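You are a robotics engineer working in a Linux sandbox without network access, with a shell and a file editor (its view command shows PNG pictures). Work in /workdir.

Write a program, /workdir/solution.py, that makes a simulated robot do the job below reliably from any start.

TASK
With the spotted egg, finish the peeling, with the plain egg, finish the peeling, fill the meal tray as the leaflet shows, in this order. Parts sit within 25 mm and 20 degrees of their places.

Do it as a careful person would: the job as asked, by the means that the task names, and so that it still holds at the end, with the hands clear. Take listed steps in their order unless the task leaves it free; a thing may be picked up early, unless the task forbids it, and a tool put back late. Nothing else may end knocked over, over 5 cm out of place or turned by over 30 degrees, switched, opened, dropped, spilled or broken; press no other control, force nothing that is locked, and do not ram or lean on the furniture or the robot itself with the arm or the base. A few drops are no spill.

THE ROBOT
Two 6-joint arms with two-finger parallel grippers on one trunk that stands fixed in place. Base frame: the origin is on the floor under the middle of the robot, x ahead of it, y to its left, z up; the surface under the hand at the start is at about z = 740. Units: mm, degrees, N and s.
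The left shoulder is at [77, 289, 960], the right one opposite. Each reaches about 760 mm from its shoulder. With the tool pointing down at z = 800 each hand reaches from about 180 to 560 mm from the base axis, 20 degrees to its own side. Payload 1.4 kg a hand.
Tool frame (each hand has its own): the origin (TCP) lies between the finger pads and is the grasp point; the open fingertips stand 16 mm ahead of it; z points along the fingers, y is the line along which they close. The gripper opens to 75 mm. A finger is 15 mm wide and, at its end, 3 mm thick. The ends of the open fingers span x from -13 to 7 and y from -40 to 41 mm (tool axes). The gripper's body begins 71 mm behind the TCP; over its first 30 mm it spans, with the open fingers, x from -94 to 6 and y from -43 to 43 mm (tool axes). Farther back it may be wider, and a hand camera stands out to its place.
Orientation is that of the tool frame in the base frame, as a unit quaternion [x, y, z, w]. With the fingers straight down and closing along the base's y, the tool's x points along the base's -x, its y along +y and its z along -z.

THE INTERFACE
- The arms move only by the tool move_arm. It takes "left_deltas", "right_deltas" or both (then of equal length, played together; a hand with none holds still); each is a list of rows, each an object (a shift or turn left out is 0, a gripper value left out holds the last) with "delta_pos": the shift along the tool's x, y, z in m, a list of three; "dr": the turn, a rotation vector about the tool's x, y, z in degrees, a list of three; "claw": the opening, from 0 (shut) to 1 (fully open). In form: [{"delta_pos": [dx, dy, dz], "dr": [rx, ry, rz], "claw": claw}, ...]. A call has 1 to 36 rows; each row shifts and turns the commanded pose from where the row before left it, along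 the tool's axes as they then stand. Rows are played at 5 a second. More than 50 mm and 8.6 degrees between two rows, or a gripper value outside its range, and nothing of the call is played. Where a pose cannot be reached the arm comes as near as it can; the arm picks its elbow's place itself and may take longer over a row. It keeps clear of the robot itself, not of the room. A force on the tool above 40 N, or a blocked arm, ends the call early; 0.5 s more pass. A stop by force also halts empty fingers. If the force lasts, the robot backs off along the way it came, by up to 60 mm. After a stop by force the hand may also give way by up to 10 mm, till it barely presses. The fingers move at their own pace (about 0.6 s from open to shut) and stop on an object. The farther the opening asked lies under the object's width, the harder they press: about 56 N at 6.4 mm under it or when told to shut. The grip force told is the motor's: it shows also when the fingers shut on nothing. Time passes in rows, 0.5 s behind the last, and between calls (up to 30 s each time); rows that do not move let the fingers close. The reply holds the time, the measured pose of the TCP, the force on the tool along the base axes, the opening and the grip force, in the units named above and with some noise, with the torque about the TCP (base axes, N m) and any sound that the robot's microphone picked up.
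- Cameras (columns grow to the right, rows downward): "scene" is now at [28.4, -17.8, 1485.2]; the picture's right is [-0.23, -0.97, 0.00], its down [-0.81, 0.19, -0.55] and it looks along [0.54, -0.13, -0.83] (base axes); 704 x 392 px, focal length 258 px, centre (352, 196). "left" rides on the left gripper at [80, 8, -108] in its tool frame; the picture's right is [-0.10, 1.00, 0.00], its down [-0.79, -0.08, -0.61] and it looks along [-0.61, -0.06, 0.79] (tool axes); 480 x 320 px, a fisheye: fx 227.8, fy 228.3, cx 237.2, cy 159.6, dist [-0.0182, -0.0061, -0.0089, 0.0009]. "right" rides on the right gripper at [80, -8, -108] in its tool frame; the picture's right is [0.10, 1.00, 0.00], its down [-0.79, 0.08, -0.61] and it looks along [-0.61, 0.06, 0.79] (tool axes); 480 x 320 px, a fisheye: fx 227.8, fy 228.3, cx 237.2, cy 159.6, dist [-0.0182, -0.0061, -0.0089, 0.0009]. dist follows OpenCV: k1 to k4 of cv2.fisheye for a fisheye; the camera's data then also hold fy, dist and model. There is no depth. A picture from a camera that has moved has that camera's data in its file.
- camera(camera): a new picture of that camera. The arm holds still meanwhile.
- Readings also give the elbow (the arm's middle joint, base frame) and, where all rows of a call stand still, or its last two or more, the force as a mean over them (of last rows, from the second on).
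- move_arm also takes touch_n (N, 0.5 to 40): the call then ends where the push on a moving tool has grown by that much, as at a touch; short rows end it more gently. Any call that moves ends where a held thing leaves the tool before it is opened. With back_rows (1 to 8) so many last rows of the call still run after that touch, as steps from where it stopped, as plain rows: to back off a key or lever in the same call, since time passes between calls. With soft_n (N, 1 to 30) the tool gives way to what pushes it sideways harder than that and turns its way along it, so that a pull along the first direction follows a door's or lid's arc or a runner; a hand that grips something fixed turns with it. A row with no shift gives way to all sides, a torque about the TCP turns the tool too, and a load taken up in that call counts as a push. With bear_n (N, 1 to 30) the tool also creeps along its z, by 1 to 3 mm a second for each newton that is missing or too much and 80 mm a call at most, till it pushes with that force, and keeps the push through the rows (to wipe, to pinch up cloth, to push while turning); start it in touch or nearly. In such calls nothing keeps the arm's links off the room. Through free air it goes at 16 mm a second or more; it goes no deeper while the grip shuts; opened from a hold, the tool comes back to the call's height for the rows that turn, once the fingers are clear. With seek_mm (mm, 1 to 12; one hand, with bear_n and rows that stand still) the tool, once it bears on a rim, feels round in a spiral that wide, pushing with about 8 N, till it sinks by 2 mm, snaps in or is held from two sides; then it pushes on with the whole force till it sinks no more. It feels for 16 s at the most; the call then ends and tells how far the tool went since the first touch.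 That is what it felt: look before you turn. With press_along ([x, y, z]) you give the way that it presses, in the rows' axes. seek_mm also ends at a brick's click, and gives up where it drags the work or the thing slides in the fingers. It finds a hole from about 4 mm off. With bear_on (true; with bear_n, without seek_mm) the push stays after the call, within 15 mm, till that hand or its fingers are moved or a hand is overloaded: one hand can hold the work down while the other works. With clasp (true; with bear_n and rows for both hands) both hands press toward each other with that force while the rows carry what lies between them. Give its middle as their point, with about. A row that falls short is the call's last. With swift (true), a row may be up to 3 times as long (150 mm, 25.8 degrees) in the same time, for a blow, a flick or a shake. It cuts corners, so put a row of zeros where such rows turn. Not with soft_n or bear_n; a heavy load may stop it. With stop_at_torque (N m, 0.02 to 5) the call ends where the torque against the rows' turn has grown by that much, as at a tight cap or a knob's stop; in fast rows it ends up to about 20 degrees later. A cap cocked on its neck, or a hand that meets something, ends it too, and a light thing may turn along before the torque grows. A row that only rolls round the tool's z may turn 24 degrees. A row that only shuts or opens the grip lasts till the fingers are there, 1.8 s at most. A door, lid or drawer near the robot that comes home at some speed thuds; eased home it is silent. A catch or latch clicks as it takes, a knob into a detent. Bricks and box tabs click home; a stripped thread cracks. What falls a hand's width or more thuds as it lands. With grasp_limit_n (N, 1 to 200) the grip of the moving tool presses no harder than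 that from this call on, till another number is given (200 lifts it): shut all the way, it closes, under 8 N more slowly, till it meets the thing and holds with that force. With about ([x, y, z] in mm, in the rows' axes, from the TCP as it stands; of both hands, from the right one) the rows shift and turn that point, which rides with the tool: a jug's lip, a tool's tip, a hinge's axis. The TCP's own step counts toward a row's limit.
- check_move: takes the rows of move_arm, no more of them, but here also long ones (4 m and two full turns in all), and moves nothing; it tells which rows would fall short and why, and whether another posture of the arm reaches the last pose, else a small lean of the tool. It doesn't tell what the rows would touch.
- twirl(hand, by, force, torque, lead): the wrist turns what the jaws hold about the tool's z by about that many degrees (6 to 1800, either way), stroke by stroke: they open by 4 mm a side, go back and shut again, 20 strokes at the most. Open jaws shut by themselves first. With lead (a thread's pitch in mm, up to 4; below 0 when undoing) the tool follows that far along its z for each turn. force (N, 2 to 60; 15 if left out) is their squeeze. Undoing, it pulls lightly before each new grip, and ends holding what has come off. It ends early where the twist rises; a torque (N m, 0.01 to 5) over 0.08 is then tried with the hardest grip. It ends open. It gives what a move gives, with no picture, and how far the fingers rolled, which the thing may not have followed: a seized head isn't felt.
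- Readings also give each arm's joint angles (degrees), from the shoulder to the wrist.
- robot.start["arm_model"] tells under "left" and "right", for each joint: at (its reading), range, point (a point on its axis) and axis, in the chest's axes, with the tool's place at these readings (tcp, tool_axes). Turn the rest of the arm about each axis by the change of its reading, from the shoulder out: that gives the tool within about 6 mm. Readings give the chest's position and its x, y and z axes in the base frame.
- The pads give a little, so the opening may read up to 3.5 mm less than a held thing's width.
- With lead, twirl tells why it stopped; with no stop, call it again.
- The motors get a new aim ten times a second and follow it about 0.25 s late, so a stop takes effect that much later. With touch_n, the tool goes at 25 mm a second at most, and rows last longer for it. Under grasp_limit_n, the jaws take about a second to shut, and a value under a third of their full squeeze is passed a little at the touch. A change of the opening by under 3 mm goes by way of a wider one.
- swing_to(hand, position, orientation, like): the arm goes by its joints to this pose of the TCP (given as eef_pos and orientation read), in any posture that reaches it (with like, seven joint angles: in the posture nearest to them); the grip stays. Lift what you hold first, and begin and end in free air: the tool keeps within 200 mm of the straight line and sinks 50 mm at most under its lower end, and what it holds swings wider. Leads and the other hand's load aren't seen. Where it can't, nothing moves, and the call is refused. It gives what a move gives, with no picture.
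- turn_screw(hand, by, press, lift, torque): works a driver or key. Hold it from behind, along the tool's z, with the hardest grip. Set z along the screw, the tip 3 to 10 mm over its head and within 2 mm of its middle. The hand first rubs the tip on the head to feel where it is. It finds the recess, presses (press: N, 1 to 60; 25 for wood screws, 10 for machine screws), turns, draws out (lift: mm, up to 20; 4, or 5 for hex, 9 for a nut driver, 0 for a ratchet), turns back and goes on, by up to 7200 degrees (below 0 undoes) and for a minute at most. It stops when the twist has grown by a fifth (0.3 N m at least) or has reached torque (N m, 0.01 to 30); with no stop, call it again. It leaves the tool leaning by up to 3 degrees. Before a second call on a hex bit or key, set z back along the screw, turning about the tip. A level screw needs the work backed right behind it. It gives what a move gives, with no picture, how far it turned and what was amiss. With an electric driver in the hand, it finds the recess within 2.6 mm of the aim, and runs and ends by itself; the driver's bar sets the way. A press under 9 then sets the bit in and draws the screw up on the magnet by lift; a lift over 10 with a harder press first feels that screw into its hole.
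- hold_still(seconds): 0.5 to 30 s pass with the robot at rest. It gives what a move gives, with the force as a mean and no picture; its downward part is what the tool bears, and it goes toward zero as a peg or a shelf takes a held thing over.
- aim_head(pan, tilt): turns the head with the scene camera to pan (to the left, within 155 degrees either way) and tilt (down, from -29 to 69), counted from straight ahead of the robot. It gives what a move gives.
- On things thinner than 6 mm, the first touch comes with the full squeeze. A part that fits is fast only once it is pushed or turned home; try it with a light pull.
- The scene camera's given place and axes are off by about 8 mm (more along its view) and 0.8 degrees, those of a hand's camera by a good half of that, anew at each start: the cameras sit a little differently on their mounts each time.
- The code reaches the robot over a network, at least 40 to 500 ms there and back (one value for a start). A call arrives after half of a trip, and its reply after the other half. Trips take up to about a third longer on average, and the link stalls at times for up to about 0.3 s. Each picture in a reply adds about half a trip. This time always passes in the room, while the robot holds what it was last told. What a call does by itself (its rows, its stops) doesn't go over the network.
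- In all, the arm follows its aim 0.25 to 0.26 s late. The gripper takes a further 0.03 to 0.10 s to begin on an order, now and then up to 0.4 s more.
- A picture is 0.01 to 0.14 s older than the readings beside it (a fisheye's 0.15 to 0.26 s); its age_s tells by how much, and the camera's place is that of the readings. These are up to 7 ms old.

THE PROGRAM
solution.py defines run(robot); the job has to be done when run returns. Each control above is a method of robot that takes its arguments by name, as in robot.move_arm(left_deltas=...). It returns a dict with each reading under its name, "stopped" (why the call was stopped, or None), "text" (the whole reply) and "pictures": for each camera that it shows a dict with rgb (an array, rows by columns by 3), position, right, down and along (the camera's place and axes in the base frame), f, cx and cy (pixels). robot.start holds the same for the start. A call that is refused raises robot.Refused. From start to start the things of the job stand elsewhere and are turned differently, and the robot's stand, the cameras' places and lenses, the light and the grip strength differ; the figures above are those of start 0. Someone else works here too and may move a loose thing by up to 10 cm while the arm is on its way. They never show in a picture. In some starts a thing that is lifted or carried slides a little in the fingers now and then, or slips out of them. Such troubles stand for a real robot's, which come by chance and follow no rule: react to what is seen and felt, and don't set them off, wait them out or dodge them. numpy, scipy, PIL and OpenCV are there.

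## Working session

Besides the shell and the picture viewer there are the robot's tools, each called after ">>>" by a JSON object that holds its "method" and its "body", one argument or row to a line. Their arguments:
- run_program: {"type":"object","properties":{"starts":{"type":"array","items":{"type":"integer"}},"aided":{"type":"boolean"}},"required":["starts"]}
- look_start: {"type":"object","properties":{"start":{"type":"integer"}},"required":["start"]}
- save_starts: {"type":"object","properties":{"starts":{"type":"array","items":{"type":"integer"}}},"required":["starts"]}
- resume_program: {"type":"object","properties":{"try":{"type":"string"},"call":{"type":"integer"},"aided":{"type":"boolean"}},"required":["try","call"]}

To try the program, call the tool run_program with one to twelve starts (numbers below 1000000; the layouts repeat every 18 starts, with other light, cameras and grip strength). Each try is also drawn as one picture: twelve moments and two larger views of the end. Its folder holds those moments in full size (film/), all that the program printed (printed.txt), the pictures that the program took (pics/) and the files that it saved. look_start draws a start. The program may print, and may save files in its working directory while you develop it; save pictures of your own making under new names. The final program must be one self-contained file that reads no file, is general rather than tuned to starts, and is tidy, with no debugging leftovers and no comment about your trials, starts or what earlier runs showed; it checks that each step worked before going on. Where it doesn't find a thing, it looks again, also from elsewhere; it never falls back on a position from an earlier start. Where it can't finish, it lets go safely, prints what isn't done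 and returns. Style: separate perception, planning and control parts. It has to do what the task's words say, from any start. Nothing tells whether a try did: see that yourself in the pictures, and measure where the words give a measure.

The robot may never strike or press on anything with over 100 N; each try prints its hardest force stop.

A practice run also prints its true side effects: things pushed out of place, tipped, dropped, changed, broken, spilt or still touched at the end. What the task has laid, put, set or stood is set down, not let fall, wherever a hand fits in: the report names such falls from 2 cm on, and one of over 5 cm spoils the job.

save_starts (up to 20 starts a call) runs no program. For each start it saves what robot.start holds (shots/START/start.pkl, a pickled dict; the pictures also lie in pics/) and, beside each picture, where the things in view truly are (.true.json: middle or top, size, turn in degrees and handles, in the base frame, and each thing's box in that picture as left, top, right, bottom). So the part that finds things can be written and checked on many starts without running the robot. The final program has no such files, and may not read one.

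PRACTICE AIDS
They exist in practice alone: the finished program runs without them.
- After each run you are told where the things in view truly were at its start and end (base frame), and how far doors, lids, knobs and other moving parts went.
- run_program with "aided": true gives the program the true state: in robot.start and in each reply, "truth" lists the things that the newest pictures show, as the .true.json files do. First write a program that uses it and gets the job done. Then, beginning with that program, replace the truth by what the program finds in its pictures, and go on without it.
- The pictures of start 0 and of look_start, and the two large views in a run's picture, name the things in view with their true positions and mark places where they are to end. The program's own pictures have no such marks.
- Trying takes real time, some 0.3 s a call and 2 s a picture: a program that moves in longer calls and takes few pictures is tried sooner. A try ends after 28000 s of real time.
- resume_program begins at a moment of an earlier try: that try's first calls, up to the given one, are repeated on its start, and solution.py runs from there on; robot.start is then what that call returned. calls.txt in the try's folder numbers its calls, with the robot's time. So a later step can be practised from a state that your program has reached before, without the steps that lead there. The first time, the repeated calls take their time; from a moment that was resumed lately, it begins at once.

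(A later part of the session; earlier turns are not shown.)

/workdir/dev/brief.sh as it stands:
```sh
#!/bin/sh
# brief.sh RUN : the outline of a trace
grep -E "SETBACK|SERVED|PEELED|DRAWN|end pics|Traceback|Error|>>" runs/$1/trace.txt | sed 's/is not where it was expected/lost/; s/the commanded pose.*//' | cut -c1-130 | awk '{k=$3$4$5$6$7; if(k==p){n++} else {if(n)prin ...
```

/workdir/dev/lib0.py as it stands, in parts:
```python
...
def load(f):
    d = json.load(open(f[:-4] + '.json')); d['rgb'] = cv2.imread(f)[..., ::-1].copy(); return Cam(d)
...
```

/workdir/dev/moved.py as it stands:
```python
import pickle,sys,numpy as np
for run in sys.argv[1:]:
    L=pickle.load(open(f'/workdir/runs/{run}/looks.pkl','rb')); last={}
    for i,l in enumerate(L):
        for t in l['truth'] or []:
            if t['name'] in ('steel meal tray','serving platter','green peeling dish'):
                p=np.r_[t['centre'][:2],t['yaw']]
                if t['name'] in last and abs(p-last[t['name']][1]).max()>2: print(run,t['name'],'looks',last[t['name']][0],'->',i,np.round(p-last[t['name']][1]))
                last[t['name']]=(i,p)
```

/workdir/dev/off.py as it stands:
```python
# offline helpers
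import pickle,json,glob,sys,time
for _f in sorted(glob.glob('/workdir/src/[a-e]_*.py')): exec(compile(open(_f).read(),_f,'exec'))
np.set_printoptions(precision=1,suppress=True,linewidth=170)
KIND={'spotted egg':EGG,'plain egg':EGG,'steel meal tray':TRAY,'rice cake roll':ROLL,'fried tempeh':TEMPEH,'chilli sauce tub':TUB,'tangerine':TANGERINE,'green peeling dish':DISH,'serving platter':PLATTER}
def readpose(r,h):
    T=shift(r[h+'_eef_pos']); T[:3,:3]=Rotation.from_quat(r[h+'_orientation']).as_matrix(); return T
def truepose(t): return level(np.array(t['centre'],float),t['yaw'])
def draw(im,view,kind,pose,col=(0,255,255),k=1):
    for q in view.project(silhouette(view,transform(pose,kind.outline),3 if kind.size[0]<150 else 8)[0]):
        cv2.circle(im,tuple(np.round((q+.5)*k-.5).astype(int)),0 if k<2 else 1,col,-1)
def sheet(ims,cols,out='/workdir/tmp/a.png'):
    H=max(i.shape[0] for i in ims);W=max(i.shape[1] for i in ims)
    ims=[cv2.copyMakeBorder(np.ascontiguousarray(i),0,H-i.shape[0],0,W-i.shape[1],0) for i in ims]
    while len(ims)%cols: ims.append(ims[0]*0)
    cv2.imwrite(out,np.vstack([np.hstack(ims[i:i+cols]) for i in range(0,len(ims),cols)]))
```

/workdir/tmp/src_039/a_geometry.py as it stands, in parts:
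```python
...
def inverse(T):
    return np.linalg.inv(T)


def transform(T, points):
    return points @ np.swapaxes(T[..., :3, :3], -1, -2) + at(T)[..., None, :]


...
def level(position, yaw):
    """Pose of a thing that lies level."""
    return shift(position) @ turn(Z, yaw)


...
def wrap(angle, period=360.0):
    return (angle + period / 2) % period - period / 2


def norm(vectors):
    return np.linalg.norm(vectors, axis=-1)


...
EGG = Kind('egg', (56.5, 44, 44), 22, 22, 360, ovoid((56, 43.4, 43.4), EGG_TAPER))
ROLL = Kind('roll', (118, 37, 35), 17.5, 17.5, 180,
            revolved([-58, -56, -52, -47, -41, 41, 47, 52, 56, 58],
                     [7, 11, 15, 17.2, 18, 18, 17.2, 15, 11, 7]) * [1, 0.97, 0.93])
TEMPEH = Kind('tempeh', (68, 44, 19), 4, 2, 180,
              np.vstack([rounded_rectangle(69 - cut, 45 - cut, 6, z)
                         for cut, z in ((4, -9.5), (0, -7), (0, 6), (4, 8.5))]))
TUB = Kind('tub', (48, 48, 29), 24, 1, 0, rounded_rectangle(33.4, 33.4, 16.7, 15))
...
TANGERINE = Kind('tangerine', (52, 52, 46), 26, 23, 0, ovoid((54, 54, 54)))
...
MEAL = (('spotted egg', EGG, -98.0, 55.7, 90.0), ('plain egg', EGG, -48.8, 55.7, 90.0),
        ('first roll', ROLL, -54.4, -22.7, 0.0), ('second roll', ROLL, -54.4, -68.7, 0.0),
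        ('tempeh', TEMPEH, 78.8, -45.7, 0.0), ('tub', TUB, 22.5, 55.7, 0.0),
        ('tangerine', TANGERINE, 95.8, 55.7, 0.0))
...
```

>>> {"method": "run_program", "body": {
  "starts": [89,28,29,30,33,34,36,37,38,39,40,41],
  "aided": true
}}

```text
start 89: the program ran to its end; ended at 1483 s after 698 calls; force stops 0; side effects: none; picture: runs/041_start89/film.png
truly, at the start (base frame, mm): spotted egg middle [540.0, 270.0, 765.0], turned -16.0 degrees; plain egg middle [535.0, 188.0, 765.0], turned 9.0 degrees; steel meal tray middle [538.0, -50.0, 753.0], turned -94.0 degrees; rice cake roll middle [514.0, -480.0, 758.0], turned -177.0 degrees; rice cake roll middle [708.0, -41.0, 758.0], turned 82.0 degrees; fried tempeh middle [567.0, -274.0, 753.0], turned -171.0 degrees; chilli sauce tub middle [300.0, -237.0, 754.0], turned -7.0 degrees; tangerine middle [457.0, -305.0, 767.0], turned -90.0 degrees; green peeling dish middle [540.0, 230.0, 755.0], turned -90.0 degrees; serving platter middle [565.0, -325.0, 747.0], turned -90.0 degrees
truly, at the end (base frame, mm): spotted egg middle [575.0, 48.0, 766.0], turned -16.0 degrees; plain egg middle [581.0, -4.0, 765.0], turned 7.0 degrees; steel meal tray middle [521.0, -49.0, 753.0], turned -95.0 degrees; rice cake roll middle [504.0, 7.0, 762.0], turned -95.0 degrees; rice cake roll middle [458.0, 15.0, 762.0], turned 85.0 degrees; fried tempeh middle [468.0, -124.0, 753.0], turned -94.0 degrees; chilli sauce tub middle [574.0, -77.0, 758.0], turned -24.0 degrees; tangerine middle [563.0, -152.0, 767.0], turned -65.0 degrees; serving platter middle [565.0, -325.0, 747.0], turned -90.0 degrees
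Setback: the spotted egg leaves no way to go on
Setback: the left arm stopped: stopped in row 1 (left hand): the arm was blocked; the commanded pose is now the measured one
Setback: the plain egg is not where it was expected
Both eggs are peeled and the tray is filled.

start 28: the program ran to its end; ended at 1326 s after 653 calls; force stops 0; side effects: none; picture: runs/041_start28/film.png
truly, at the start (base frame, mm): spotted egg middle [540.0, 270.0, 765.0], turned -16.0 degrees; plain egg middle [535.0, 188.0, 765.0], turned 9.0 degrees; steel meal tray middle [427.0, -65.0, 753.0], turned -100.0 degrees; rice cake roll middle [616.0, -362.0, 762.0], turned -93.0 degrees; rice cake roll middle [502.0, -343.0, 762.0], turned -144.0 degrees; fried tempeh middle [640.0, -85.0, 749.0], turned -62.0 degrees; chilli sauce tub middle [388.0, -402.0, 758.0], turned 120.0 degrees; tangerine middle [404.0, -329.0, 767.0], turned -93.0 degrees; serving platter middle [511.0, -356.0, 747.0], turned -93.0 degrees; green peeling dish middle [540.0, 230.0, 755.0], turned -90.0 degrees
truly, at the end (base frame, mm): spotted egg middle [498.0, 18.0, 765.0], turned -20.0 degrees; plain egg middle [492.0, -33.0, 765.0], turned -9.0 degrees; steel meal tray middle [427.0, -65.0, 753.0], turned -100.0 degrees; rice cake roll middle [370.0, 3.0, 762.0], turned -100.0 degrees; rice cake roll middle [412.0, -7.0, 762.0], turned -101.0 degrees; fried tempeh middle [366.0, -137.0, 753.0], turned -100.0 degrees; chilli sauce tub middle [477.0, -95.0, 758.0], turned -158.0 degrees; tangerine middle [465.0, -172.0, 767.0], turned -13.0 degrees; serving platter middle [511.0, -356.0, 747.0], turned -93.0 degrees; green peeling dish middle [538.0, 233.0, 755.0], turned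 -91.0 degrees
Setback: the spotted egg was not between the fingers
Setback: no way to get at the spotted egg
Setback: no way to get at the spotted egg
Both eggs are peeled and the tray is filled.

start 29: the program ran to its end; ended at 1117 s after 631 calls; force stops 0; side effects: none; picture: runs/041_start29/film.png
truly, at the start (base frame, mm): spotted egg middle [540.0, 320.0, 765.0], turned -16.0 degrees; plain egg middle [535.0, 238.0, 765.0], turned 9.0 degrees; steel meal tray middle [540.0, -20.0, 753.0], turned 4.0 degrees; rice cake roll middle [682.0, -276.0, 762.0], turned -89.0 degrees; rice cake roll middle [614.0, -277.0, 762.0], turned -89.0 degrees; fried tempeh middle [333.0, -311.0, 749.0], turned 131.0 degrees; chilli sauce tub middle [330.0, -139.0, 754.0], turned -66.0 degrees; tangerine middle [469.0, -258.0, 767.0], turned -89.0 degrees; green peeling dish middle [540.0, 280.0, 755.0], turned -90.0 degrees; serving platter middle [577.0, -277.0, 747.0], turned -89.0 degrees
truly, at the end (base frame, mm): spotted egg middle [430.0, 29.0, 766.0], turned 94.0 degrees; plain egg middle [486.0, 39.0, 766.0], turned 95.0 degrees; steel meal tray middle [537.0, -18.0, 753.0], turned 4.0 degrees; rice cake roll middle [487.0, -90.0, 762.0], turned 5.0 degrees; rice cake roll middle [485.0, -45.0, 762.0], turned 3.0 degrees; fried tempeh middle [614.0, -56.0, 753.0], turned -175.0 degrees; chilli sauce tub middle [552.0, 39.0, 758.0], turned 15.0 degrees; tangerine middle [624.0, 55.0, 767.0], turned -114.0 degrees; green peeling dish middle [542.0, 279.0, 755.0], turned -90.0 degrees
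Setback: the plain egg was not between the fingers
Setback: the plain egg was not between the fingers
Setback: the left arm stopped: out of reach
Setback: no way to get at the tangerine
Both eggs are peeled and the tray is filled.

start 30: the program ran to its end; ended at 825 s after 456 calls; force stops 0; side effects: none; picture: runs/041_start30/film.png
truly, at the start (base frame, mm): spotted egg middle [540.0, 320.0, 765.0], turned -16.0 degrees; plain egg middle [535.0, 238.0, 765.0], turned 9.0 degrees; steel meal tray middle [574.0, 12.0, 753.0], turned 175.0 degrees; rice cake roll middle [603.0, -432.0, 758.0], turned -7.0 degrees; rice cake roll middle [653.0, -253.0, 762.0], turned -79.0 degrees; fried tempeh middle [544.0, -224.0, 753.0], turned -85.0 degrees; chilli sauce tub middle [351.0, -91.0, 754.0], turned -105.0 degrees; tangerine middle [471.0, -245.0, 767.0], turned -90.0 degrees; green peeling dish middle [540.0, 280.0, 755.0], turned -90.0 degrees; serving platter middle [579.0, -264.0, 747.0], turned -90.0 degrees
truly, at the end (base frame, mm): spotted egg middle [670.0, -49.0, 766.0], turned -89.0 degrees; plain egg middle [614.0, -47.0, 765.0], turned -100.0 degrees; steel meal tray middle [574.0, 12.0, 753.0], turned 175.0 degrees; rice cake roll middle [626.0, 30.0, 762.0], turned -9.0 degrees; rice cake roll middle [645.0, 75.0, 762.0], turned -177.0 degrees; fried tempeh middle [496.0, 66.0, 753.0], turned 176.0 degrees; chilli sauce tub middle [544.0, -42.0, 758.0], turned -124.0 degrees; tangerine middle [470.0, -34.0, 767.0], turned -65.0 degrees; green peeling dish middle [536.0, 280.0, 755.0], turned -91.0 degrees; serving platter middle [579.0, -264.0, 747.0], turned -90.0 degrees
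Both eggs are peeled and the tray is filled.

start 33: the program ran to its end; ended at 807 s after 477 calls; force stops 0; side effects: none; picture: runs/041_start33/film.png
truly, at the start (base frame, mm): spotted egg middle [540.0, 320.0, 765.0], turned -16.0 degrees; plain egg middle [535.0, 238.0, 765.0], turned 9.0 degrees; steel meal tray middle [528.0, 5.0, 753.0], turned -87.0 degrees; rice cake roll middle [688.0, -301.0, 762.0], turned -82.0 degrees; rice cake roll middle [610.0, -277.0, 762.0], turned -89.0 degrees; fried tempeh middle [285.0, -150.0, 749.0], turned -179.0 degrees; chilli sauce tub middle [461.0, -345.0, 758.0], turned 83.0 degrees; tangerine middle [464.0, -259.0, 767.0], turned -89.0 degrees; green peeling dish middle [540.0, 280.0, 755.0], turned -90.0 degrees; serving platter middle [573.0, -278.0, 747.0], turned -89.0 degrees
truly, at the end (base frame, mm): spotted egg middle [584.0, 114.0, 766.0], turned 0.0 degrees; plain egg middle [588.0, 50.0, 765.0], turned -3.0 degrees; steel meal tray middle [531.0, 5.0, 753.0], turned -87.0 degrees; rice cake roll middle [459.0, 56.0, 762.0], turned 93.0 degrees; rice cake roll middle [509.0, 57.0, 762.0], turned -87.0 degrees; fried tempeh middle [490.0, -75.0, 753.0], turned 92.0 degrees; chilli sauce tub middle [584.0, -14.0, 758.0], turned 87.0 degrees; tangerine middle [591.0, -87.0, 767.0], turned 4.0 degrees; green peeling dish middle [547.0, 287.0, 755.0], turned -87.0 degrees; serving platter middle [590.0, -278.0, 747.0], turned -89.0 degrees
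Both eggs are peeled and the tray is filled.

start 34: the program ran to its end; ended at 684 s after 422 calls; force stops 0; side effects: none; picture: runs/041_start34/film.png
truly, at the start (base frame, mm): spotted egg middle [540.0, 220.0, 765.0], turned -16.0 degrees; plain egg middle [535.0, 138.0, 765.0], turned 9.0 degrees; steel meal tray middle [432.0, -98.0, 753.0], turned -155.0 degrees; rice cake roll middle [670.0, -375.0, 762.0], turned -90.0 degrees; rice cake roll middle [565.0, -328.0, 762.0], turned -50.0 degrees; fried tempeh middle [625.0, -506.0, 749.0], turned 179.0 degrees; chilli sauce tub middle [684.0, -177.0, 754.0], turned -87.0 degrees; tangerine middle [457.0, -355.0, 767.0], turned -90.0 degrees; green peeling dish middle [540.0, 180.0, 755.0], turned -90.0 degrees; serving platter middle [565.0, -375.0, 747.0], turned -90.0 degrees
truly, at the end (base frame, mm): spotted egg middle [549.0, -116.0, 766.0], turned -58.0 degrees; plain egg middle [504.0, -136.0, 766.0], turned -63.0 degrees; steel meal tray middle [432.0, -98.0, 753.0], turned -155.0 degrees; rice cake roll middle [454.0, -16.0, 762.0], turned 21.0 degrees; rice cake roll middle [473.0, -52.0, 762.0], turned 25.0 degrees; fried tempeh middle [342.0, -90.0, 753.0], turned -152.0 degrees; chilli sauce tub middle [435.0, -157.0, 758.0], turned -77.0 degrees; tangerine middle [368.0, -190.0, 767.0], turned -95.0 degrees; serving platter middle [565.0, -375.0, 747.0], turned -90.0 degrees
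Both eggs are peeled and the tray is filled.

start 36: the program ran to its end; ended at 822 s after 460 calls; force stops 0; side effects: none; picture: runs/041_start36/film.png
truly, at the start (base frame, mm): spotted egg middle [540.0, 220.0, 765.0], turned -16.0 degrees; plain egg middle [535.0, 138.0, 765.0], turned 9.0 degrees; steel meal tray middle [449.0, -105.0, 753.0], turned 2.0 degrees; rice cake roll middle [680.0, -426.0, 762.0], turned -93.0 degrees; rice cake roll middle [612.0, -422.0, 762.0], turned -93.0 degrees; fried tempeh middle [542.0, -378.0, 753.0], turned -88.0 degrees; chilli sauce tub middle [338.0, -320.0, 754.0], turned 16.0 degrees; tangerine middle [468.0, -394.0, 767.0], turned -93.0 degrees; green peeling dish middle [540.0, 180.0, 755.0], turned -90.0 degrees; serving platter middle [575.0, -420.0, 747.0], turned -93.0 degrees
truly, at the end (base frame, mm): spotted egg middle [342.0, -52.0, 765.0], turned 93.0 degrees; plain egg middle [397.0, -38.0, 766.0], turned 88.0 degrees; steel meal tray middle [451.0, -105.0, 753.0], turned 2.0 degrees; rice cake roll middle [397.0, -179.0, 762.0], turned -178.0 degrees; rice cake roll middle [396.0, -132.0, 762.0], turned 2.0 degrees; fried tempeh middle [531.0, -146.0, 753.0], turned 3.0 degrees; chilli sauce tub middle [469.0, -48.0, 758.0], turned 112.0 degrees; tangerine middle [544.0, -41.0, 767.0], turned -61.0 degrees; serving platter middle [575.0, -420.0, 747.0], turned -93.0 degrees
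Setback: the hand did not come to rest over the second roll
Both eggs are peeled and the tray is filled.

start 37: the program ran to its end; ended at 706 s after 431 calls; force stops 0; side effects: none; picture: runs/041_start37/film.png
truly, at the start (base frame, mm): spotted egg middle [540.0, 270.0, 765.0], turned -16.0 degrees; plain egg middle [535.0, 188.0, 765.0], turned 9.0 degrees; steel meal tray middle [435.0, -86.0, 753.0], turned -4.0 degrees; rice cake roll middle [569.0, -483.0, 758.0], turned 22.0 degrees; rice cake roll middle [672.0, -114.0, 758.0], turned 29.0 degrees; fried tempeh middle [586.0, -329.0, 753.0], turned -96.0 degrees; chilli sauce tub middle [525.0, -377.0, 758.0], turned -90.0 degrees; tangerine middle [457.0, -305.0, 767.0], turned -90.0 degrees; green peeling dish middle [540.0, 230.0, 755.0], turned -90.0 degrees; serving platter middle [565.0, -325.0, 747.0], turned -90.0 degrees
truly, at the end (base frame, mm): spotted egg middle [333.0, -24.0, 766.0], turned 82.0 degrees; plain egg middle [384.0, -27.0, 765.0], turned 83.0 degrees; steel meal tray middle [435.0, -86.0, 753.0], turned -4.0 degrees; rice cake roll middle [380.0, -104.0, 762.0], turned -8.0 degrees; rice cake roll middle [375.0, -150.0, 762.0], turned -4.0 degrees; fried tempeh middle [509.0, -136.0, 753.0], turned 176.0 degrees; chilli sauce tub middle [459.0, -32.0, 758.0], turned 10.0 degrees; tangerine middle [530.0, -38.0, 767.0], turned -78.0 degrees; serving platter middle [565.0, -325.0, 747.0], turned -90.0 degrees; green peeling dish middle [531.0, 230.0, 755.0], turned -90.0 degrees
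Both eggs are peeled and the tray is filled.

start 38: the program ran to its end; ended at 969 s after 606 calls; force stops 0; side effects: none; picture: runs/041_start38/film.png
truly, at the start (base frame, mm): spotted egg middle [540.0, 320.0, 765.0], turned -16.0 degrees; plain egg middle [535.0, 238.0, 765.0], turned 9.0 degrees; steel meal tray middle [553.0, -19.0, 753.0], turned 176.0 degrees; rice cake roll middle [648.0, -252.0, 762.0], turned 73.0 degrees; rice cake roll middle [499.0, -442.0, 758.0], turned 176.0 degrees; fried tempeh middle [357.0, -196.0, 749.0], turned 144.0 degrees; chilli sauce tub middle [749.0, -306.0, 754.0], turned 28.0 degrees; tangerine middle [457.0, -255.0, 767.0], turned -90.0 degrees; green peeling dish middle [540.0, 280.0, 755.0], turned -90.0 degrees; serving platter middle [565.0, -275.0, 747.0], turned -90.0 degrees
truly, at the end (base frame, mm): spotted egg middle [652.0, -70.0, 766.0], turned -97.0 degrees; plain egg middle [593.0, -82.0, 765.0], turned -101.0 degrees; steel meal tray middle [554.0, -17.0, 753.0], turned 176.0 degrees; rice cake roll middle [604.0, 48.0, 762.0], turned -6.0 degrees; rice cake roll middle [609.0, 4.0, 762.0], turned 176.0 degrees; fried tempeh middle [474.0, 38.0, 753.0], turned 177.0 degrees; chilli sauce tub middle [533.0, -70.0, 758.0], turned 25.0 degrees; tangerine middle [451.0, -65.0, 767.0], turned -110.0 degrees; green peeling dish middle [540.0, 277.0, 755.0], turned -90.0 degrees; serving platter middle [565.0, -275.0, 747.0], turned -90.0 degrees
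Setback: the tray leaves no way to go on
Setback: the tub is not where it was expected
Setback: the tub is not where it was expected
Setback: the tub is not where it was expected
Both eggs are peeled and the tray is filled.

start 39: the program ran to its end; ended at 787 s after 475 calls; force stops 0; side effects: none; picture: runs/041_start39/film.png
truly, at the start (base frame, mm): spotted egg middle [540.0, 320.0, 765.0], turned -16.0 degrees; plain egg middle [535.0, 238.0, 765.0], turned 9.0 degrees; steel meal tray middle [446.0, -9.0, 753.0], turned -171.0 degrees; rice cake roll middle [674.0, -292.0, 762.0], turned -92.0 degrees; rice cake roll middle [574.0, -303.0, 762.0], turned -102.0 degrees; fried tempeh middle [366.0, -244.0, 749.0], turned 131.0 degrees; chilli sauce tub middle [499.0, -360.0, 758.0], turned -86.0 degrees; tangerine middle [461.0, -266.0, 767.0], turned -92.0 degrees; green peeling dish middle [540.0, 280.0, 755.0], turned -90.0 degrees; serving platter middle [569.0, -289.0, 747.0], turned -92.0 degrees
truly, at the end (base frame, mm): spotted egg middle [553.0, -48.0, 765.0], turned -81.0 degrees; plain egg middle [502.0, -56.0, 765.0], turned -78.0 degrees; steel meal tray middle [446.0, -10.0, 753.0], turned -171.0 degrees; rice cake roll middle [486.0, 68.0, 762.0], turned 10.0 degrees; rice cake roll middle [498.0, 23.0, 762.0], turned -170.0 degrees; fried tempeh middle [358.0, 24.0, 753.0], turned -170.0 degrees; chilli sauce tub middle [433.0, -66.0, 758.0], turned 30.0 degrees; tangerine middle [356.0, -82.0, 767.0], turned -52.0 degrees; green peeling dish middle [538.0, 280.0, 755.0], turned -90.0 degrees; serving platter middle [569.0, -289.0, 747.0], turned -92.0 degrees
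Setback: the tray leaves no way to go on
Setback: the tray leaves no way to go on
Setback: the tray leaves no way to go on
Both eggs are peeled and the tray is filled.

start 40: the program ran to its end; ended at 818 s after 481 calls; force stops 0; side effects: none; picture: runs/041_start40/film.png
truly, at the start (base frame, mm): spotted egg middle [540.0, 320.0, 765.0], turned -16.0 degrees; plain egg middle [535.0, 238.0, 765.0], turned 9.0 degrees; steel meal tray middle [570.0, -22.0, 753.0], turned 7.0 degrees; rice cake roll middle [670.0, -275.0, 762.0], turned -90.0 degrees; rice cake roll middle [344.0, -167.0, 758.0], turned 56.0 degrees; fried tempeh middle [530.0, -235.0, 753.0], turned -85.0 degrees; chilli sauce tub middle [585.0, -407.0, 754.0], turned 100.0 degrees; tangerine middle [457.0, -255.0, 767.0], turned -90.0 degrees; green peeling dish middle [540.0, 280.0, 755.0], turned -90.0 degrees; serving platter middle [565.0, -275.0, 747.0], turned -90.0 degrees
truly, at the end (base frame, mm): spotted egg middle [457.0, 30.0, 766.0], turned 103.0 degrees; plain egg middle [522.0, 22.0, 766.0], turned 96.0 degrees; steel meal tray middle [570.0, -22.0, 753.0], turned 7.0 degrees; rice cake roll middle [520.0, -101.0, 762.0], turned 6.0 degrees; rice cake roll middle [517.0, -55.0, 762.0], turned 7.0 degrees; fried tempeh middle [647.0, -59.0, 753.0], turned -173.0 degrees; chilli sauce tub middle [581.0, 35.0, 758.0], turned 167.0 degrees; tangerine middle [660.0, 48.0, 767.0], turned -84.0 degrees; green peeling dish middle [543.0, 282.0, 755.0], turned -90.0 degrees; serving platter middle [565.0, -275.0, 747.0], turned -90.0 degrees
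Both eggs are peeled and the tray is filled.

start 41: the program ran to its end; ended at 782 s after 443 calls; force stops 0; side effects: none; picture: runs/041_start41/film.png
truly, at the start (base frame, mm): spotted egg middle [540.0, 320.0, 765.0], turned -16.0 degrees; plain egg middle [535.0, 238.0, 765.0], turned 9.0 degrees; steel meal tray middle [398.0, 7.0, 753.0], turned -82.0 degrees; rice cake roll middle [670.0, -275.0, 762.0], turned -90.0 degrees; rice cake roll middle [602.0, -275.0, 762.0], turned -90.0 degrees; fried tempeh middle [377.0, -289.0, 749.0], turned -62.0 degrees; chilli sauce tub middle [512.0, -445.0, 754.0], turned 12.0 degrees; tangerine middle [457.0, -255.0, 767.0], turned -90.0 degrees; green peeling dish middle [540.0, 280.0, 755.0], turned -90.0 degrees; serving platter middle [565.0, -275.0, 747.0], turned -90.0 degrees
truly, at the end (base frame, mm): spotted egg middle [440.0, 112.0, 765.0], turned 3.0 degrees; plain egg middle [450.0, 58.0, 765.0], turned 12.0 degrees; steel meal tray middle [398.0, 7.0, 753.0], turned -82.0 degrees; rice cake roll middle [322.0, 48.0, 762.0], turned 99.0 degrees; rice cake roll middle [365.0, 58.0, 762.0], turned -80.0 degrees; fried tempeh middle [363.0, -79.0, 753.0], turned 99.0 degrees; chilli sauce tub middle [458.0, -7.0, 758.0], turned 97.0 degrees; tangerine middle [468.0, -83.0, 767.0], turned 39.0 degrees; green peeling dish middle [536.0, 281.0, 755.0], turned -88.0 degrees
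Both eggs are peeled and the tray is filled.
```

```bash
cd /workdir; cat > dev/endcheck.py <<'E'
exec(open('/workdir/dev/off.py').read())
KIND={'spotted egg':EGG,'plain egg':EGG,'rice cake roll':ROLL,'fried tempeh':TEMPEH,'chilli sauce tub':TUB,'tangerine':TANGERINE}
for run in sys.argv[1:]:
    L=pickle.load(open(f'/workdir/runs/{run}/looks.pkl','rb')); last={}
    for l in L:
        rolls=[t for t in l['truth'] or [] if 'roll' in t['name']]
        for t in l['truth'] or []: last[t['name']]=t
        if len(rolls)==2: two=rolls
    t=last['steel meal tray']; T=level(t['centre'],t['yaw']); out=[]
    for name,kind,x,y,yaw in MEAL:
        c=two if kind is ROLL else [v for k,v in last.items() if KIND.get(k) is kind and (kind is not EGG or k==name)]
        e=[(transform(inverse(T),np.array([v['centre']]))[0][:2]-[x,y],wrap(v['yaw']-t['yaw']-yaw,180)*(kind.period>0),v.get('tilt',0)) for v in c]
        d,a,tilt=min(e,key=lambda e:norm(e[0])); out.append('%s %2.0f;%3.0f%s'%(name[:4],norm(d),a,'^%.0f'%tilt if tilt>8 else ''))
    print(run,' | '.join(out))
E
python dev/endcheck.py $(ls runs | grep ^041); python dev/moved.py $(ls runs | grep ^041) | awk '{a=$0; gsub(/.*\[/,"",a); gsub(/\]/,"",a); split(a,v," "); if (v[1]^2+v[2]^2>36) print}'; cat dev/dish.py
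```

```text
041_start28 spot  4;-10 | plai  7;  1 | firs  2; -1 | seco  3;  0 | temp  3;  0 | tub  2; -0 | tang  3;  0
041_start29 spot  6;  0^13 | plai  5;  1^20 | firs  1; -1 | seco  1;  1^36 | temp  5;  1 | tub  4;  0 | tang 12;  0
041_start30 spot  4;  6^25 | plai  4; -5 | firs  4; -4 | seco 11;  8 | temp  4;  1 | tub  3;  0 | tang  4; -0
041_start33 spot  9; -3^39 | plai  8; -6^26 | firs  4;  0 | seco  1;  0^36 | temp  1; -1 | tub  4; -0 | tang  1; -0
041_start34 spot 10;  7^39 | plai  9;  2^13 | firs  3;  0 | seco  4; -4 | temp  1;  3 | tub  1;  0 | tang  1;  0
041_start36 spot  9;  1^26 | plai 13; -4^33 | firs  3;  0 | seco  4;  0^36 | temp  2;  1 | tub  3; -0 | tang  5; -0
041_start37 spot  8; -4^39 | plai  6; -3^26 | firs  1; -4 | seco  1;  0 | temp  2;  0 | tub  2;  0 | tang  5; -0
041_start38 spot 10; -3^39 | plai  8; -7 | firs  2;  0 | seco  9; -2^36 | temp  6;  1 | tub  5;  0 | tang  4;  0
041_start39 spot  2;  0 | plai  2;  3^26 | firs  3;  1 | seco  3;  1 | temp  3;  1 | tub  3;  0 | tang  5; -0
041_start40 spot 12;  6^23 | plai  9; -1^39 | firs  4;  0 | seco  6; -1 | temp  7;  0 | tub  5; -0 | tang  3;  0
041_start41 spot  1; -5^26 | plai  6;  4^26 | firs  3;  2 | seco  3;  1^36 | temp  2;  1 | tub  2; -0 | tang  3; -0
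041_start89 spot 11;-11^39 | plai  1; 12^154 | firs  1;  0 | seco  4;  0^36 | temp  1;  1 | tub  1;  0 | tang  6;  0
041_start29 serving platter looks 64 -> 65 [20.  1. -1.]
041_start33 green peeling dish looks 10 -> 11 [ 1. 10.  2.]
041_start33 serving platter looks 48 -> 49 [17.  0.  0.]
041_start41 serving platter looks 47 -> 48 [19.  1.  0.]
041_start89 green peeling dish looks 20 -> 21 [ 8. -9.  1.]
041_start89 green peeling dish looks 50 -> 51 [-27.   1.   0.]
041_start89 green peeling dish looks 56 -> 57 [72.  4.  4.]
041_start89 steel meal tray looks 76 -> 77 [-16.   1.  -2.]
# dish.py cols run...: the looks that follow each rub, as dish crops
exec(open('/workdir/dev/looks.py').read().split("if __name__")[0])
import re
ims=[]
for run in sys.argv[3:]:
    Ls=load_looks(run); T=open(f'/workdir/runs/{run}/trace.txt').read().split('\n'); last=None
    for l in T:
        m=re.search(r'look#(\d+)',l)
        if m: last=int(m[1])
        if re.search(sys.argv[2],l):
            L=Ls[last]; v,tool,bgr=view_of(L); tb=table_from(L,'after')
            g=ground_grid(at(tb.dish.pose)-5*Z,(100,115),.72)[::-1,::-1]; p=v.project(g).astype(np.float32)
            im=cv2.remap(bgr,p[...,0],p[...,1],cv2.INTER_CUBIC); cv2.putText(im,'%s:%d %s'%(run.split('t')[-1],last,l.split(' ',3)[-1][:22]),(2,12),0,.45,(255,255,255),1); ims.append(im)
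sheet(ims,int(sys.argv[1]))
```

```bash
cd /workdir; dev/brief.sh 041_start89; grep -vE "plan cpu.*None|relay cpu" runs/041_start89/trace.txt | awk '/look#4[4-9] /{f=1} /look#60 /{f=0} f' | cut -c1-230
```

```text
138 t233 PEELED spotted egg True
317 t561 PEELED plain egg True
391 t749 DRAWN dish True [517.2 218.1 755. ] 89.80050726625888
394 t784 DRAWN dish False [525.8 223.6 755. ] 90.16797087433773
394 t784 DRAWN spotted egg False [595.4  54.9 765.5] -19.47915735146185
394 t784 SETBACK the spotted egg leaves no way to go on
401 t832 SERVED spotted egg [-9.   6.5 -9.9]
418 t884    >> ['stopped in row 1 (left hand): the arm was blocked; 
418 t884 SETBACK the left arm stopped: stopped in row 1 (left hand): the arm was blocked; 
440 t928 SETBACK the plain egg lost
506 t1077 SERVED plain egg [-2.6  1.4  6.6]
534 t1137 SERVED first roll [   1.2    0.5 -179.8]
549 t1184 DRAWN tray True [519.5 -48.5 753. ] -92.09586795715289
607 t1303 SERVED second roll [   0.6    4.  -179.9]
630 t1346 SERVED tempeh [  0.7   0.7 178.6]
654 t1389 SERVED tub [-0.5 -1.  75. ]
680 t1434 SERVED tangerine [-5.  -0.2 92.1]
698 t1482 end pics 105 cpu 337
343 t621 look#44 l[595, 51, 823](r589 c117 l-19 t-14) bias [10.3 -2.9 -4.3] by [-2.5  0.4  0.8] tray(8,-4,0;-0) seco(7,-6,-0;-1) held spot(8,-5,-2;0)~-6 [ 1.9 -0.5  4.  -2.5 -3.8 -1.3] cpu0.7
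349 t633 let go 59.2
351 t634 look#45 l[585, 48, 840](r582 c111 l-7 t-18) bias [ 9.9 -3.1 -4.2] by [ 0.3  0.2 -0.1] tray(6,-2,0;-1) spot(7,-1,-0;17)~32 cpu1.5
351 t634 plan cpu1.3 12.3 r[605, 35, 772](r639 c-4 l41 t9) -> r[598, 42, 772](r637 c-40 l33 t26) gap4
355 t651 look#46 r[607, 28, 831](r637 c-3 l41 t11) bias [ 4.1  2.2 -2.2] by [-1.8  1.1  0.6] dish(-1,-4,0;2) spot(7,-1,-0;15)~31 cpu3.5
360 t662 look#47 r[610, 24, 797](r638 c-5 l40 t21) bias [ 5.2  3.2 -1.9] by [1.1 1.2 0.4] dish(-3,12,0;-2) spot(3,-1,-0;15)~31 cpu1.4
363 t668 down r[603, 34, 775](r637 c-6 l41 t19) miss [ 1.3  0.3  2.7  0.1 -0.5 -0. ]
366 t672 grip 8 r[601, 34, 771](r636 c-6 l41 t19) opening 44.3 force 8.1
371 t680 look#48 r[595, 40, 817](r634 c-39 l33 t23) bias [ 7.8  2.6 -2. ] by [ 2.2 -0.8  0.1] tray(8,-4,0;2) dish(-5,-6,0;3) held spot(5,-1,1;13)~26 [0.1 1.2 3.4 2.8 2.2 1.8] cpu0.6
378 t693 let go 51.8
380 t694 look#49 r[593, 13, 832](r618 c-30 l39 t27) bias [10.1  2.6 -2.2] by [ 1.3  0.  -0.2] dish(-4,-8,0;2) spot(5,-4,0;-1)~27 cpu0.8
380 t694 plan cpu28.2 4.4 r[588, 48, 773](r632 c-50 l35 t20) -> r[595, 43, 772](r635 c-32 l36 t25) gap9
380 t694 plan cpu1.6 2.1 l[479, 213, 768](r428 c56 l0 t0) -> l[441, 213, 768](r391 c57 l0 t0) gap0
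384 t736 look#50 l[480, 215, 825](r428 c56 l0 t0) bias [-0.5 -2.1 -5. ] by [1.3 0.2 0.2] dish(-2,-4,0;-1) plai(-2,-3,0;-1)~20 cpu0.5
389 t748 drew [-38.   0.   0.] [-0.2 -0.6  2.6] [-34.6   0.3  -1.9]
391 t749 look#51 l[443, 216, 814](r392 c57 l0 t0) bias [-0.2 -2.  -4.9] by [0.3 0.1 0.1] dish(-4,-4,0;-1) plai(-4,-3,0;-2)~20 cpu0.4
391 t749 DRAWN dish True [517.2 218.1 755. ] 89.80050726625888
391 t749 plan cpu28.7 5.4 r[588, 48, 773](r632 c-50 l35 t20) -> r[595, 43, 772](r635 c-32 l36 t25) gap9
394 t784 look#52 l[542, 76, 878](r531 c0 l24 t0) bias [ 5.8 -3.5 -4.7] by [-1.   0.3 -0.3] tray(3,4,0;-1) dish(5,2,0;-1) spot(4,2,0;-3)~27 cpu0.9
394 t784 plan cpu24.4 5.4 r[588, 55, 773](r636 c-53 l35 t20) -> r[595, 48, 772](r638 c-36 l36 t25) gap9
394 t784 DRAWN dish False [525.8 223.6 755. ] 90.16797087433773
394 t784 DRAWN spotted egg False [595.4  54.9 765.5] -19.47915735146185
394 t784 SETBACK the spotted egg leaves no way to go on
397 t819 let go 84.9
401 t832 look#53 r[522, 5, 859](r553 c0 l39 t0) bias [ 7.4  2.4 -2.1] by [ 0.2 -0.2 -0.1] tray(6,-5,0;3) spot(-0,-3,0;6)~26 cpu1.1
401 t832 SERVED spotted egg [-9.   6.5 -9.9]
401 t832 plan cpu5.9 18.5 l[491, 197, 774](r443 c-43 l23 t-9) -> l[595, -9, 775](r617 c114 l-3 t-24) gap9
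405 t852 look#54 l[500, 205, 831](r450 c-44 l22 t-9) bias [ 3.1 -2.  -5.7] by [ 1.5  0.3 -0.1] dish(0,1,0;-1) plai(-1,0,0;-5)~20 cpu0.4
410 t861 look#55 l[486, 198, 803](r438 c-32 l23 t-10) bias [ 4.8 -2.2 -5.7] by [ 0.5 -0.2 -0. ] dish(-1,1,0;-1) plai(-1,0,0;-3)~19 cpu0.4
411 t864 down l[486, 192, 777](r439 c-31 l23 t-9) miss [ 2.6 -1.6  3.3  0.1 -0.2  0.2]
414 t869 grip 8 l[481, 194, 771](r434 c-31 l22 t-10) opening 54.0 force 6.6
418 t884    >> ['stopped in row 1 (left hand): the arm was blocked; the commanded pose is now the measured one']
418 t884 SETBACK the left arm stopped: stopped in row 1 (left hand): the arm was blocked; the commanded pose is now the measured one
422 t888 look#56 l[582, 2, 804](r600 c121 l-15 t-12) bias [ 4.1 -3.9 -4.6] by [-7.2 -0.  -0. ] seco(41,-17,-0;-0) held plai(39,-16,-1;2)~-26 [ 1.9 -0.6 -0.5 -0.5 -1.1  0.3] cpu2.3
427 t902 look#57 l[523, 194, 816](r474 c101 l5 t-10) bias [ 1.4 -2.7 -5.3] by [0. 0. 0.] held plai(2,-1,-5;-0)~-8 [-0.3 -0.3 -0.8  0.4 -1.8 -0.8] cpu0.6
435 t916 let go 69.5
437 t918 look#58 l[516, 197, 833](r467 c100 l4 t-10) bias [ 3.2 -2.7 -5.3] by [ 1.6 -0.   0. ] plai(-1,-4,-1;-3)~22 cpu1.0
437 t918 plan cpu2.7 22.6 l[539, 142, 770](r504 c16 l50 t-19) -> l[592, -7, 772](r614 c15 l43 t7) gap9
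440 t928 look#59 l[544, 160, 824](r503 c15 l48 t-19) bias [12.6 -1.7 -3.3] by [-4.7  0.6  2.1] dish(-58,-4,0;86) MISSING plain egg cpu3.2
440 t928 SETBACK the plain egg is not where it was expected
443 t936 let go 84.8
```

```bash
cd /workdir; grep -nE "^(41[4-9]|42[0-8]) " runs/041_start89/moves.txt | cut -c1-220; grep -vE "plan cpu.*None|relay cpu" runs/041_start89/trace.txt | awk '/look#59 /{f=1} /SERVED plain/{f=0} f' | cut -c1-230;  grep -vE "plan cpu.*None|relay cpu" runs/041_start89/trace.txt | awk '/PEELED plain/{f=1} /look#45/{f=0} f' | cut -c1-230; python dev/looks.py 041_start89 3 1 - 55 56 57 58 59 60; sed -n 125,185p src/a_geometry.py
```

```text
354:414 2 l[481, 194, 771](r434 c-31 l22 t-10) cmd-read [-1.6  0.2 -1.3  0.   0.2 -0.3] trim [-3.7 -0.1 -4.3  0.3  0.5 -0.2] open 54.0 F [-0.7, 0.5, -0.2] j [9.7, 49.4, 0.0, 84.0, 39.2, 70.3, -31.8]
355:415 7 l[476, 194, 804](r429 c-31 l21 t-10) cmd-read [ 1.7 -0.1  5.7  0.1 -0.7 -0.1] trim [-3.7 -0.1 -4.3  0.3  0.5 -0.2] open 54.0 F [0.9, -0.2, -1.6] j [9.8, 45.7, 0.0, 82.3, 45.7, 70.3, -31.8]
356:417 42 l[590, -3, 807](r609 c121 l-16 t-14) cmd-read [ 6.9 -3.9 14.5 -1.5 -2.8  0.1] trim [0. 0. 4. 0. 0. 0.] open 54.0 F [1.8, -0.3, -1.0] j [24.1, 81.2, 0.0, 18.6, 66.3, 82.8, 115.1]
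357:418 1 l[584, 0, 796](r603 c121 l-15 t-12) cmd-read [12.1 -6.9 25.3 -2.2 -4.5  0.1] trim [0. 0. 0. 0. 0. 0.] open 54.0 F [1.2, -0.3, -0.3] j [24.0, 82.3, 0.0, 18.3, 67.3, 82.8, 115.0]
358:419 2 l[585, 0, 796](r604 c121 l-15 t-12) cmd-read [-0.3  0.1  0.1  0.1  0.1 -0.1] trim [0. 0. 0. 0. 0. 0.] open 54.0 F [0.4, -1.1, -1.6] j [24.0, 82.3, 0.0, 18.3, 67.1, 82.8, 115.0]
359:420 4 l[582, 2, 812](r601 c121 l-15 t-12) cmd-read [-0.  -0.4  5.7 -0.2 -0.2 -0.1] trim [0. 0. 0. 0. 0. 0.] open 54.0 F [0.8, -0.8, -0.2] j [23.9, 79.9, 0.0, 19.4, 68.7, 82.8, 115.0]
360:421 1 l[582, 2, 811](r600 c121 l-15 t-12) cmd-read [ 0.1 -0.4  6.  -0.2 -0.3 -0.1] trim [0. 0. 0. 0. 0. 0.] open 54.0 F [0.2, 0.5, -0.1] j [23.9, 80.0, 0.0, 19.4, 68.7, 82.8, 115.0]
361:423 28 l[523, 193, 817](r475 c101 l5 t-10) cmd-read [ 3.5  2.8  2.6  0.7 -0.2 -0.1] trim [0. 0. 4. 0. 0. 0.] open 54.0 F [-1.5, 0.5, -0.4] j [10.7, 46.8, 0.0, 75.8, 53.4, 98.3, 98.5]
362:424 1 l[520, 194, 813](r471 c100 l5 t-10) cmd-read [ 7.   1.6  5.9  0.6 -0.8 -0. ] trim [0. 0. 4. 0. 0. 0.] open 54.0 F [-2.1, 0.3, -0.9] j [10.7, 46.7, 0.0, 76.6, 53.2, 98.3, 98.4]
363:425 1 l[522, 194, 816](r474 c101 l5 t-10) cmd-read [ 4.4  1.9  3.7  0.7 -0.4 -0.1] trim [0. 0. 4. 0. 0. 0.] open 54.0 F [-2.1, 0.3, -1.0] j [10.7, 46.7, 0.0, 76.1, 53.2, 98.3, 98.4]
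364:426 1 l[523, 194, 816](r474 c101 l5 t-10) cmd-read [ 3.7  2.   3.6  0.7 -0.2 -0.1] trim [0. 0. 4. 0. 0. 0.] open 54.0 F [-0.2, 0.2, -0.3] j [10.7, 46.7, 0.0, 76.1, 53.0, 98.3, 98.4]
365:428 1 l[533, 195, 819](r484 c99 l4 t-11) cmd-read [-2.1  2.7  1.4  0.1  1.1 -0.2] trim [ 3.7  2.   3.6  0.7 -0.2 -0.1] open 54.0 F [-2.0, 0.4, -1.1] j [10.2, 47.9, 0.0, 73.6, 53.3, 98.0, 97.1]
440 t928 look#59 l[544, 160, 824](r503 c15 l48 t-19) bias [12.6 -1.7 -3.3] by [-4.7  0.6  2.1] dish(-58,-4,0;86) MISSING plain egg cpu3.2
440 t928 SETBACK the plain egg is not where it was expected
443 t936 let go 84.8
446 t939 look#60 l[557, 254, 881](r499 c0 l27 t0) bias [ 7.4 -1.9 -5.6] by [ 2.9 -0.2 -1.5] dish(-2,-0,0;-0) plai(-0,1,-1;2)~40 cpu1.1
446 t939 plan cpu25.0 7.4 l[541, 143, 773](r506 c37 l35 t0) -> l[592, -7, 773](r614 c29 l36 t-13) gap9
446 t939 plan cpu1.2 20.7 l[544, 148, 774](r507 c36 l5 t-28) -> l[571, 255, 774](r513 c-15 l15 t6) gap4
449 t974 look#61 l[538, 175, 834](r494 c32 l6 t-27) bias [ 6.4 -1.5 -4.9] by [0.5 0.5 0.8] dish(-2,-3,0;-1) tray(-2,-0,0;-1) plai(1,-2,-1;7)~41 cpu0.9
453 t981 look#62 l[540, 160, 798](r500 c41 l-1 t-27) bias [ 4.  -0.8 -5.2] by [-1.1  0.8 -0.3] dish(-0,-5,0;-1) plai(1,-5,-1;-1)~45 cpu0.7
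455 t986 down l[546, 142, 777](r511 c42 l-1 t-27) miss [-0.3 -1.3  2.7  0.1  0.4 -0.1]
460 t992 grip 8 l[546, 143, 773](r510 c42 l-1 t-27) opening 43.6 force 11.0
464 t998 look#63 l[573, 253, 819](r515 c63 l0 t-17) bias [ 6.  -1.1 -5. ] by [ 0.6 -0.7  0.5] dish(1,-6,0;-0) held plai(-0,-7,2;-6)~30 [-1.1 -0.7 -0.9 -0.4 17.8 -3.4] cpu0.3
467 t1005 look#64 l[568, 254, 813](r510 c8 l22 t1) bias [ 5.7 -1.8 -5.5] by [ 0.6  0.2 -0.6] dish(-2,-3,0;-0) held plai(-2,-1,-0;1)~26 [-0.6  0.2  1.1 -0.2  5.3 -0.1] cpu0.3
474 t1017 let go 59.1
476 t1018 look#65 l[574, 253, 833](r516 c8 l28 t1) bias [ 8.1 -2.1 -5.4] by [-0.1 -0.4  0.1] dish(-2,-3,0;-0) plai(1,-2,-5;-4)~-22 cpu0.4
476 t1018 plan cpu2.8 15.2 l[577, 255, 772](r519 c0 l41 t0) -> l[587, -6, 772](r609 c22 l40 t-6) gap9
479 t1025 look#66 l[580, 251, 826](r522 c0 l41 t0) bias [14.6 -2.  -5.5] by [ 1.1 -0.3 -0. ] dish(-1,-2,0;-0) plai(2,-2,-5;-19)~-58 cpu1.3
482 t1033 look#67 l[584, 254, 831](r526 c-14 l35 t0) bias [13.  -1.5 -5.4] by [0.3 0.5 0.1] dish(0,-1,0;-1) plai(2,-0,-5;-6)~-49 cpu0.9
486 t1042 look#68 l[581, 257, 800](r522 c-2 l41 t0) bias [15.5 -1.7 -5.4] by [ 0.9 -0.2  0. ] dish(0,-3,0;-1) plai(5,-5,-5;-12)~-47 cpu0.4
489 t1047 down l[586, 251, 767](r527 c-1 l41 t0) miss [ 2.1  0.3 -1.1  0.1 -0.2  0. ]
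494 t1054 grip 8 l[582, 251, 766](r523 c-1 l40 t0) opening 43.9 force 8.3
498 t1063 look#69 l[585, -3, 816](r605 c26 l42 t3) bias [10.2 -4.  -3.9] by [-1.8  0.2 -0.2] tray(8,3,0;-0) spot(9,3,0;-0)~28 held plai(13,2,-4;-13)~-53 [-0.1 -0.7 -0.1 -0.7  3.8 -1. ] cpu0.9
504 t1076 let go 49.4
506 t1077 look#70 l[593, 6, 818](r608 c27 l35 t-6) bias [ 8.9 -3.6 -4.1] by [-1.7  0.1  0.2] tray(16,-2,0;-0) plai(13,-2,0;-5)~-66 spot(19,-2,0;-4)~27 cpu1.3
317 t561 PEELED plain egg True
321 t573 look#41 r[510, -63, 876](r508 c0 l18 t0) bias [ 1.6  1.2 -2.9] by [ 1.6  1.2 -2.9] tray(2,-3,0;3) cpu0.8
321 t573 plan cpu2.6 13.0 l[513, 276, 774](r453 c-24 l11 t-9) -> l[595, 50, 775](r590 c119 l-28 t-6) gap4
325 t588 look#42 l[518, 287, 834](r458 c-25 l11 t-9) bias [-1.  -1.3 -6. ] by [-0.9  0.3 -0.4] dish(-1,-2,0;-1) spot(0,-4,-1;-8)~27 plai(1,-5,0;2)~21 cpu0.8
330 t596 look#43 l[515, 276, 801](r455 c-24 l10 t-10) bias [-0.6 -1.6 -6. ] by [ 0.8 -0.1 -0. ] dish(-1,-2,0;-1) spot(0,-3,-1;-7)~24 plai(1,-4,0;2)~21 cpu0.7
334 t602 down l[516, 275, 778](r456 c-24 l11 t-9) miss [ 3.5  2.   3.1  0.1 -0.9 -0.1]
339 t610 grip 8 l[513, 272, 773](r453 c-23 l11 t-10) opening 54.4 force 8.7
343 t621 look#44 l[595, 51, 823](r589 c117 l-19 t-14) bias [10.3 -2.9 -4.3] by [-2.5  0.4  0.8] tray(8,-4,0;-0) seco(7,-6,-0;-1) held spot(8,-5,-2;0)~-6 [ 1.9 -0.5  4.  -2.5 -3.8 -1.3] cpu0.7
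349 t633 let go 59.2

# ---------------------------------------------------------------- the arms

SIDE = {'left': 1, 'right': -1}
UPPER_ARM, FOREARM, WRIST_LINK, SHOULDER_OFFSET = 264.0, 252.24, 74.0, 20.0
FOREARM_KINK = 13.76
WRIST_IN_TOOL = np.array([-44.0, 0.0, -166.3])
CAMERA_IN_TOOL = np.array([80.0, 0.0, -108.0])
JOINT_LIMITS = np.array([[-140, 140], [-88, 118], [2, 175], [-88, 88], [-88, 88], [-118, 118]], float)
FULL_OPENING = 75.0
FINGERTIP = 16.0


def arm_base(hand):
    return np.array([60.0, 300.0 * SIDE[hand], 960.0])


def azimuth(hand, position):
    offset = position - arm_base(hand)
    return np.degrees(np.arctan2(offset[..., 1], offset[..., 0]))


def joints(hand, T):
    """Joint angles for a tool pose, and the length that the stretched arm would have to spare."""
    wrist = transform(T, WRIST_IN_TOOL[None])[..., 0, :] - arm_base(hand)
    swing = np.arctan2(wrist[..., 1], wrist[..., 0])
    out = np.stack([np.cos(swing), np.sin(swing), 0 * swing], -1)
    x, z = T[..., :3, 0], T[..., :3, 2]
    pitch = np.arctan2(dot(z, out), -z[..., 2])
    r = dot(wrist, out) - WRIST_LINK * np.sin(pitch) - SHOULDER_OFFSET
    h = wrist[..., 2] + WRIST_LINK * np.cos(pitch)
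    d = np.hypot(r, h)

    def corner(a, b, opposite):
        return np.degrees(np.arccos(np.clip((a * a + b * b - opposite ** 2) / (2 * a * b), -1, 1)))

    shoulder = np.degrees(np.arctan2(r, h)) - corner(UPPER_ARM, d, FOREARM)
    elbow = 180 - corner(UPPER_ARM, FOREARM, d) + FOREARM_KINK
    sideways = np.arcsin(np.clip(dot(z, np.cross(Z, out)), -1, 1))
    unrolled = -np.cos(pitch)[..., None] * out - np.sin(pitch)[..., None] * Z
    roll = np.arctan2(dot(x, np.cross(z, unrolled)), dot(x, unrolled))
    q = np.stack([np.degrees(swing), shoulder, elbow, 180 - np.degrees(pitch) - shoulder - elbow,
                  np.degrees(sideways), np.degrees(roll)], -1)
    return q, UPPER_ARM + FOREARM - d


def joint_slopes(hand, T):
    """How a tool's height and its tilt about x and y (rows) change with the arm's height and
    with each joint after the first (columns)."""
    swing, shoulder, elbow, pitch = np.radians(np.moveaxis(joints(hand, T)[0][..., :4, None], -2, 0))
    out = np.cos(swing) * X + np.sin(swing) * Y
    side, bend = np.cross(Z, out), shoulder + elbow + pitch
    wrist = transform(T, WRIST_IN_TOOL[None])[..., 0, :]
    pivot = arm_base(hand) + SHOULDER_OFFSET * out
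    points = [pivot, pivot + UPPER_ARM * np.sin(shoulder) * out, wrist - WRIST_LINK * np.sin(bend) * out, wrist, wrist]
    axes = [side, side, side, np.cos(bend) * out - np.sin(bend) * Z, T[..., :3, 2]]
    slopes = [np.concatenate([np.radians(np.cross(axis, at(T) - point)[..., 2:]), axis[..., :2]], -1)
              for axis, point in zip(axes, points)]
    return np.stack([np.broadcast_to(X, out.shape), *slopes], -1)
```

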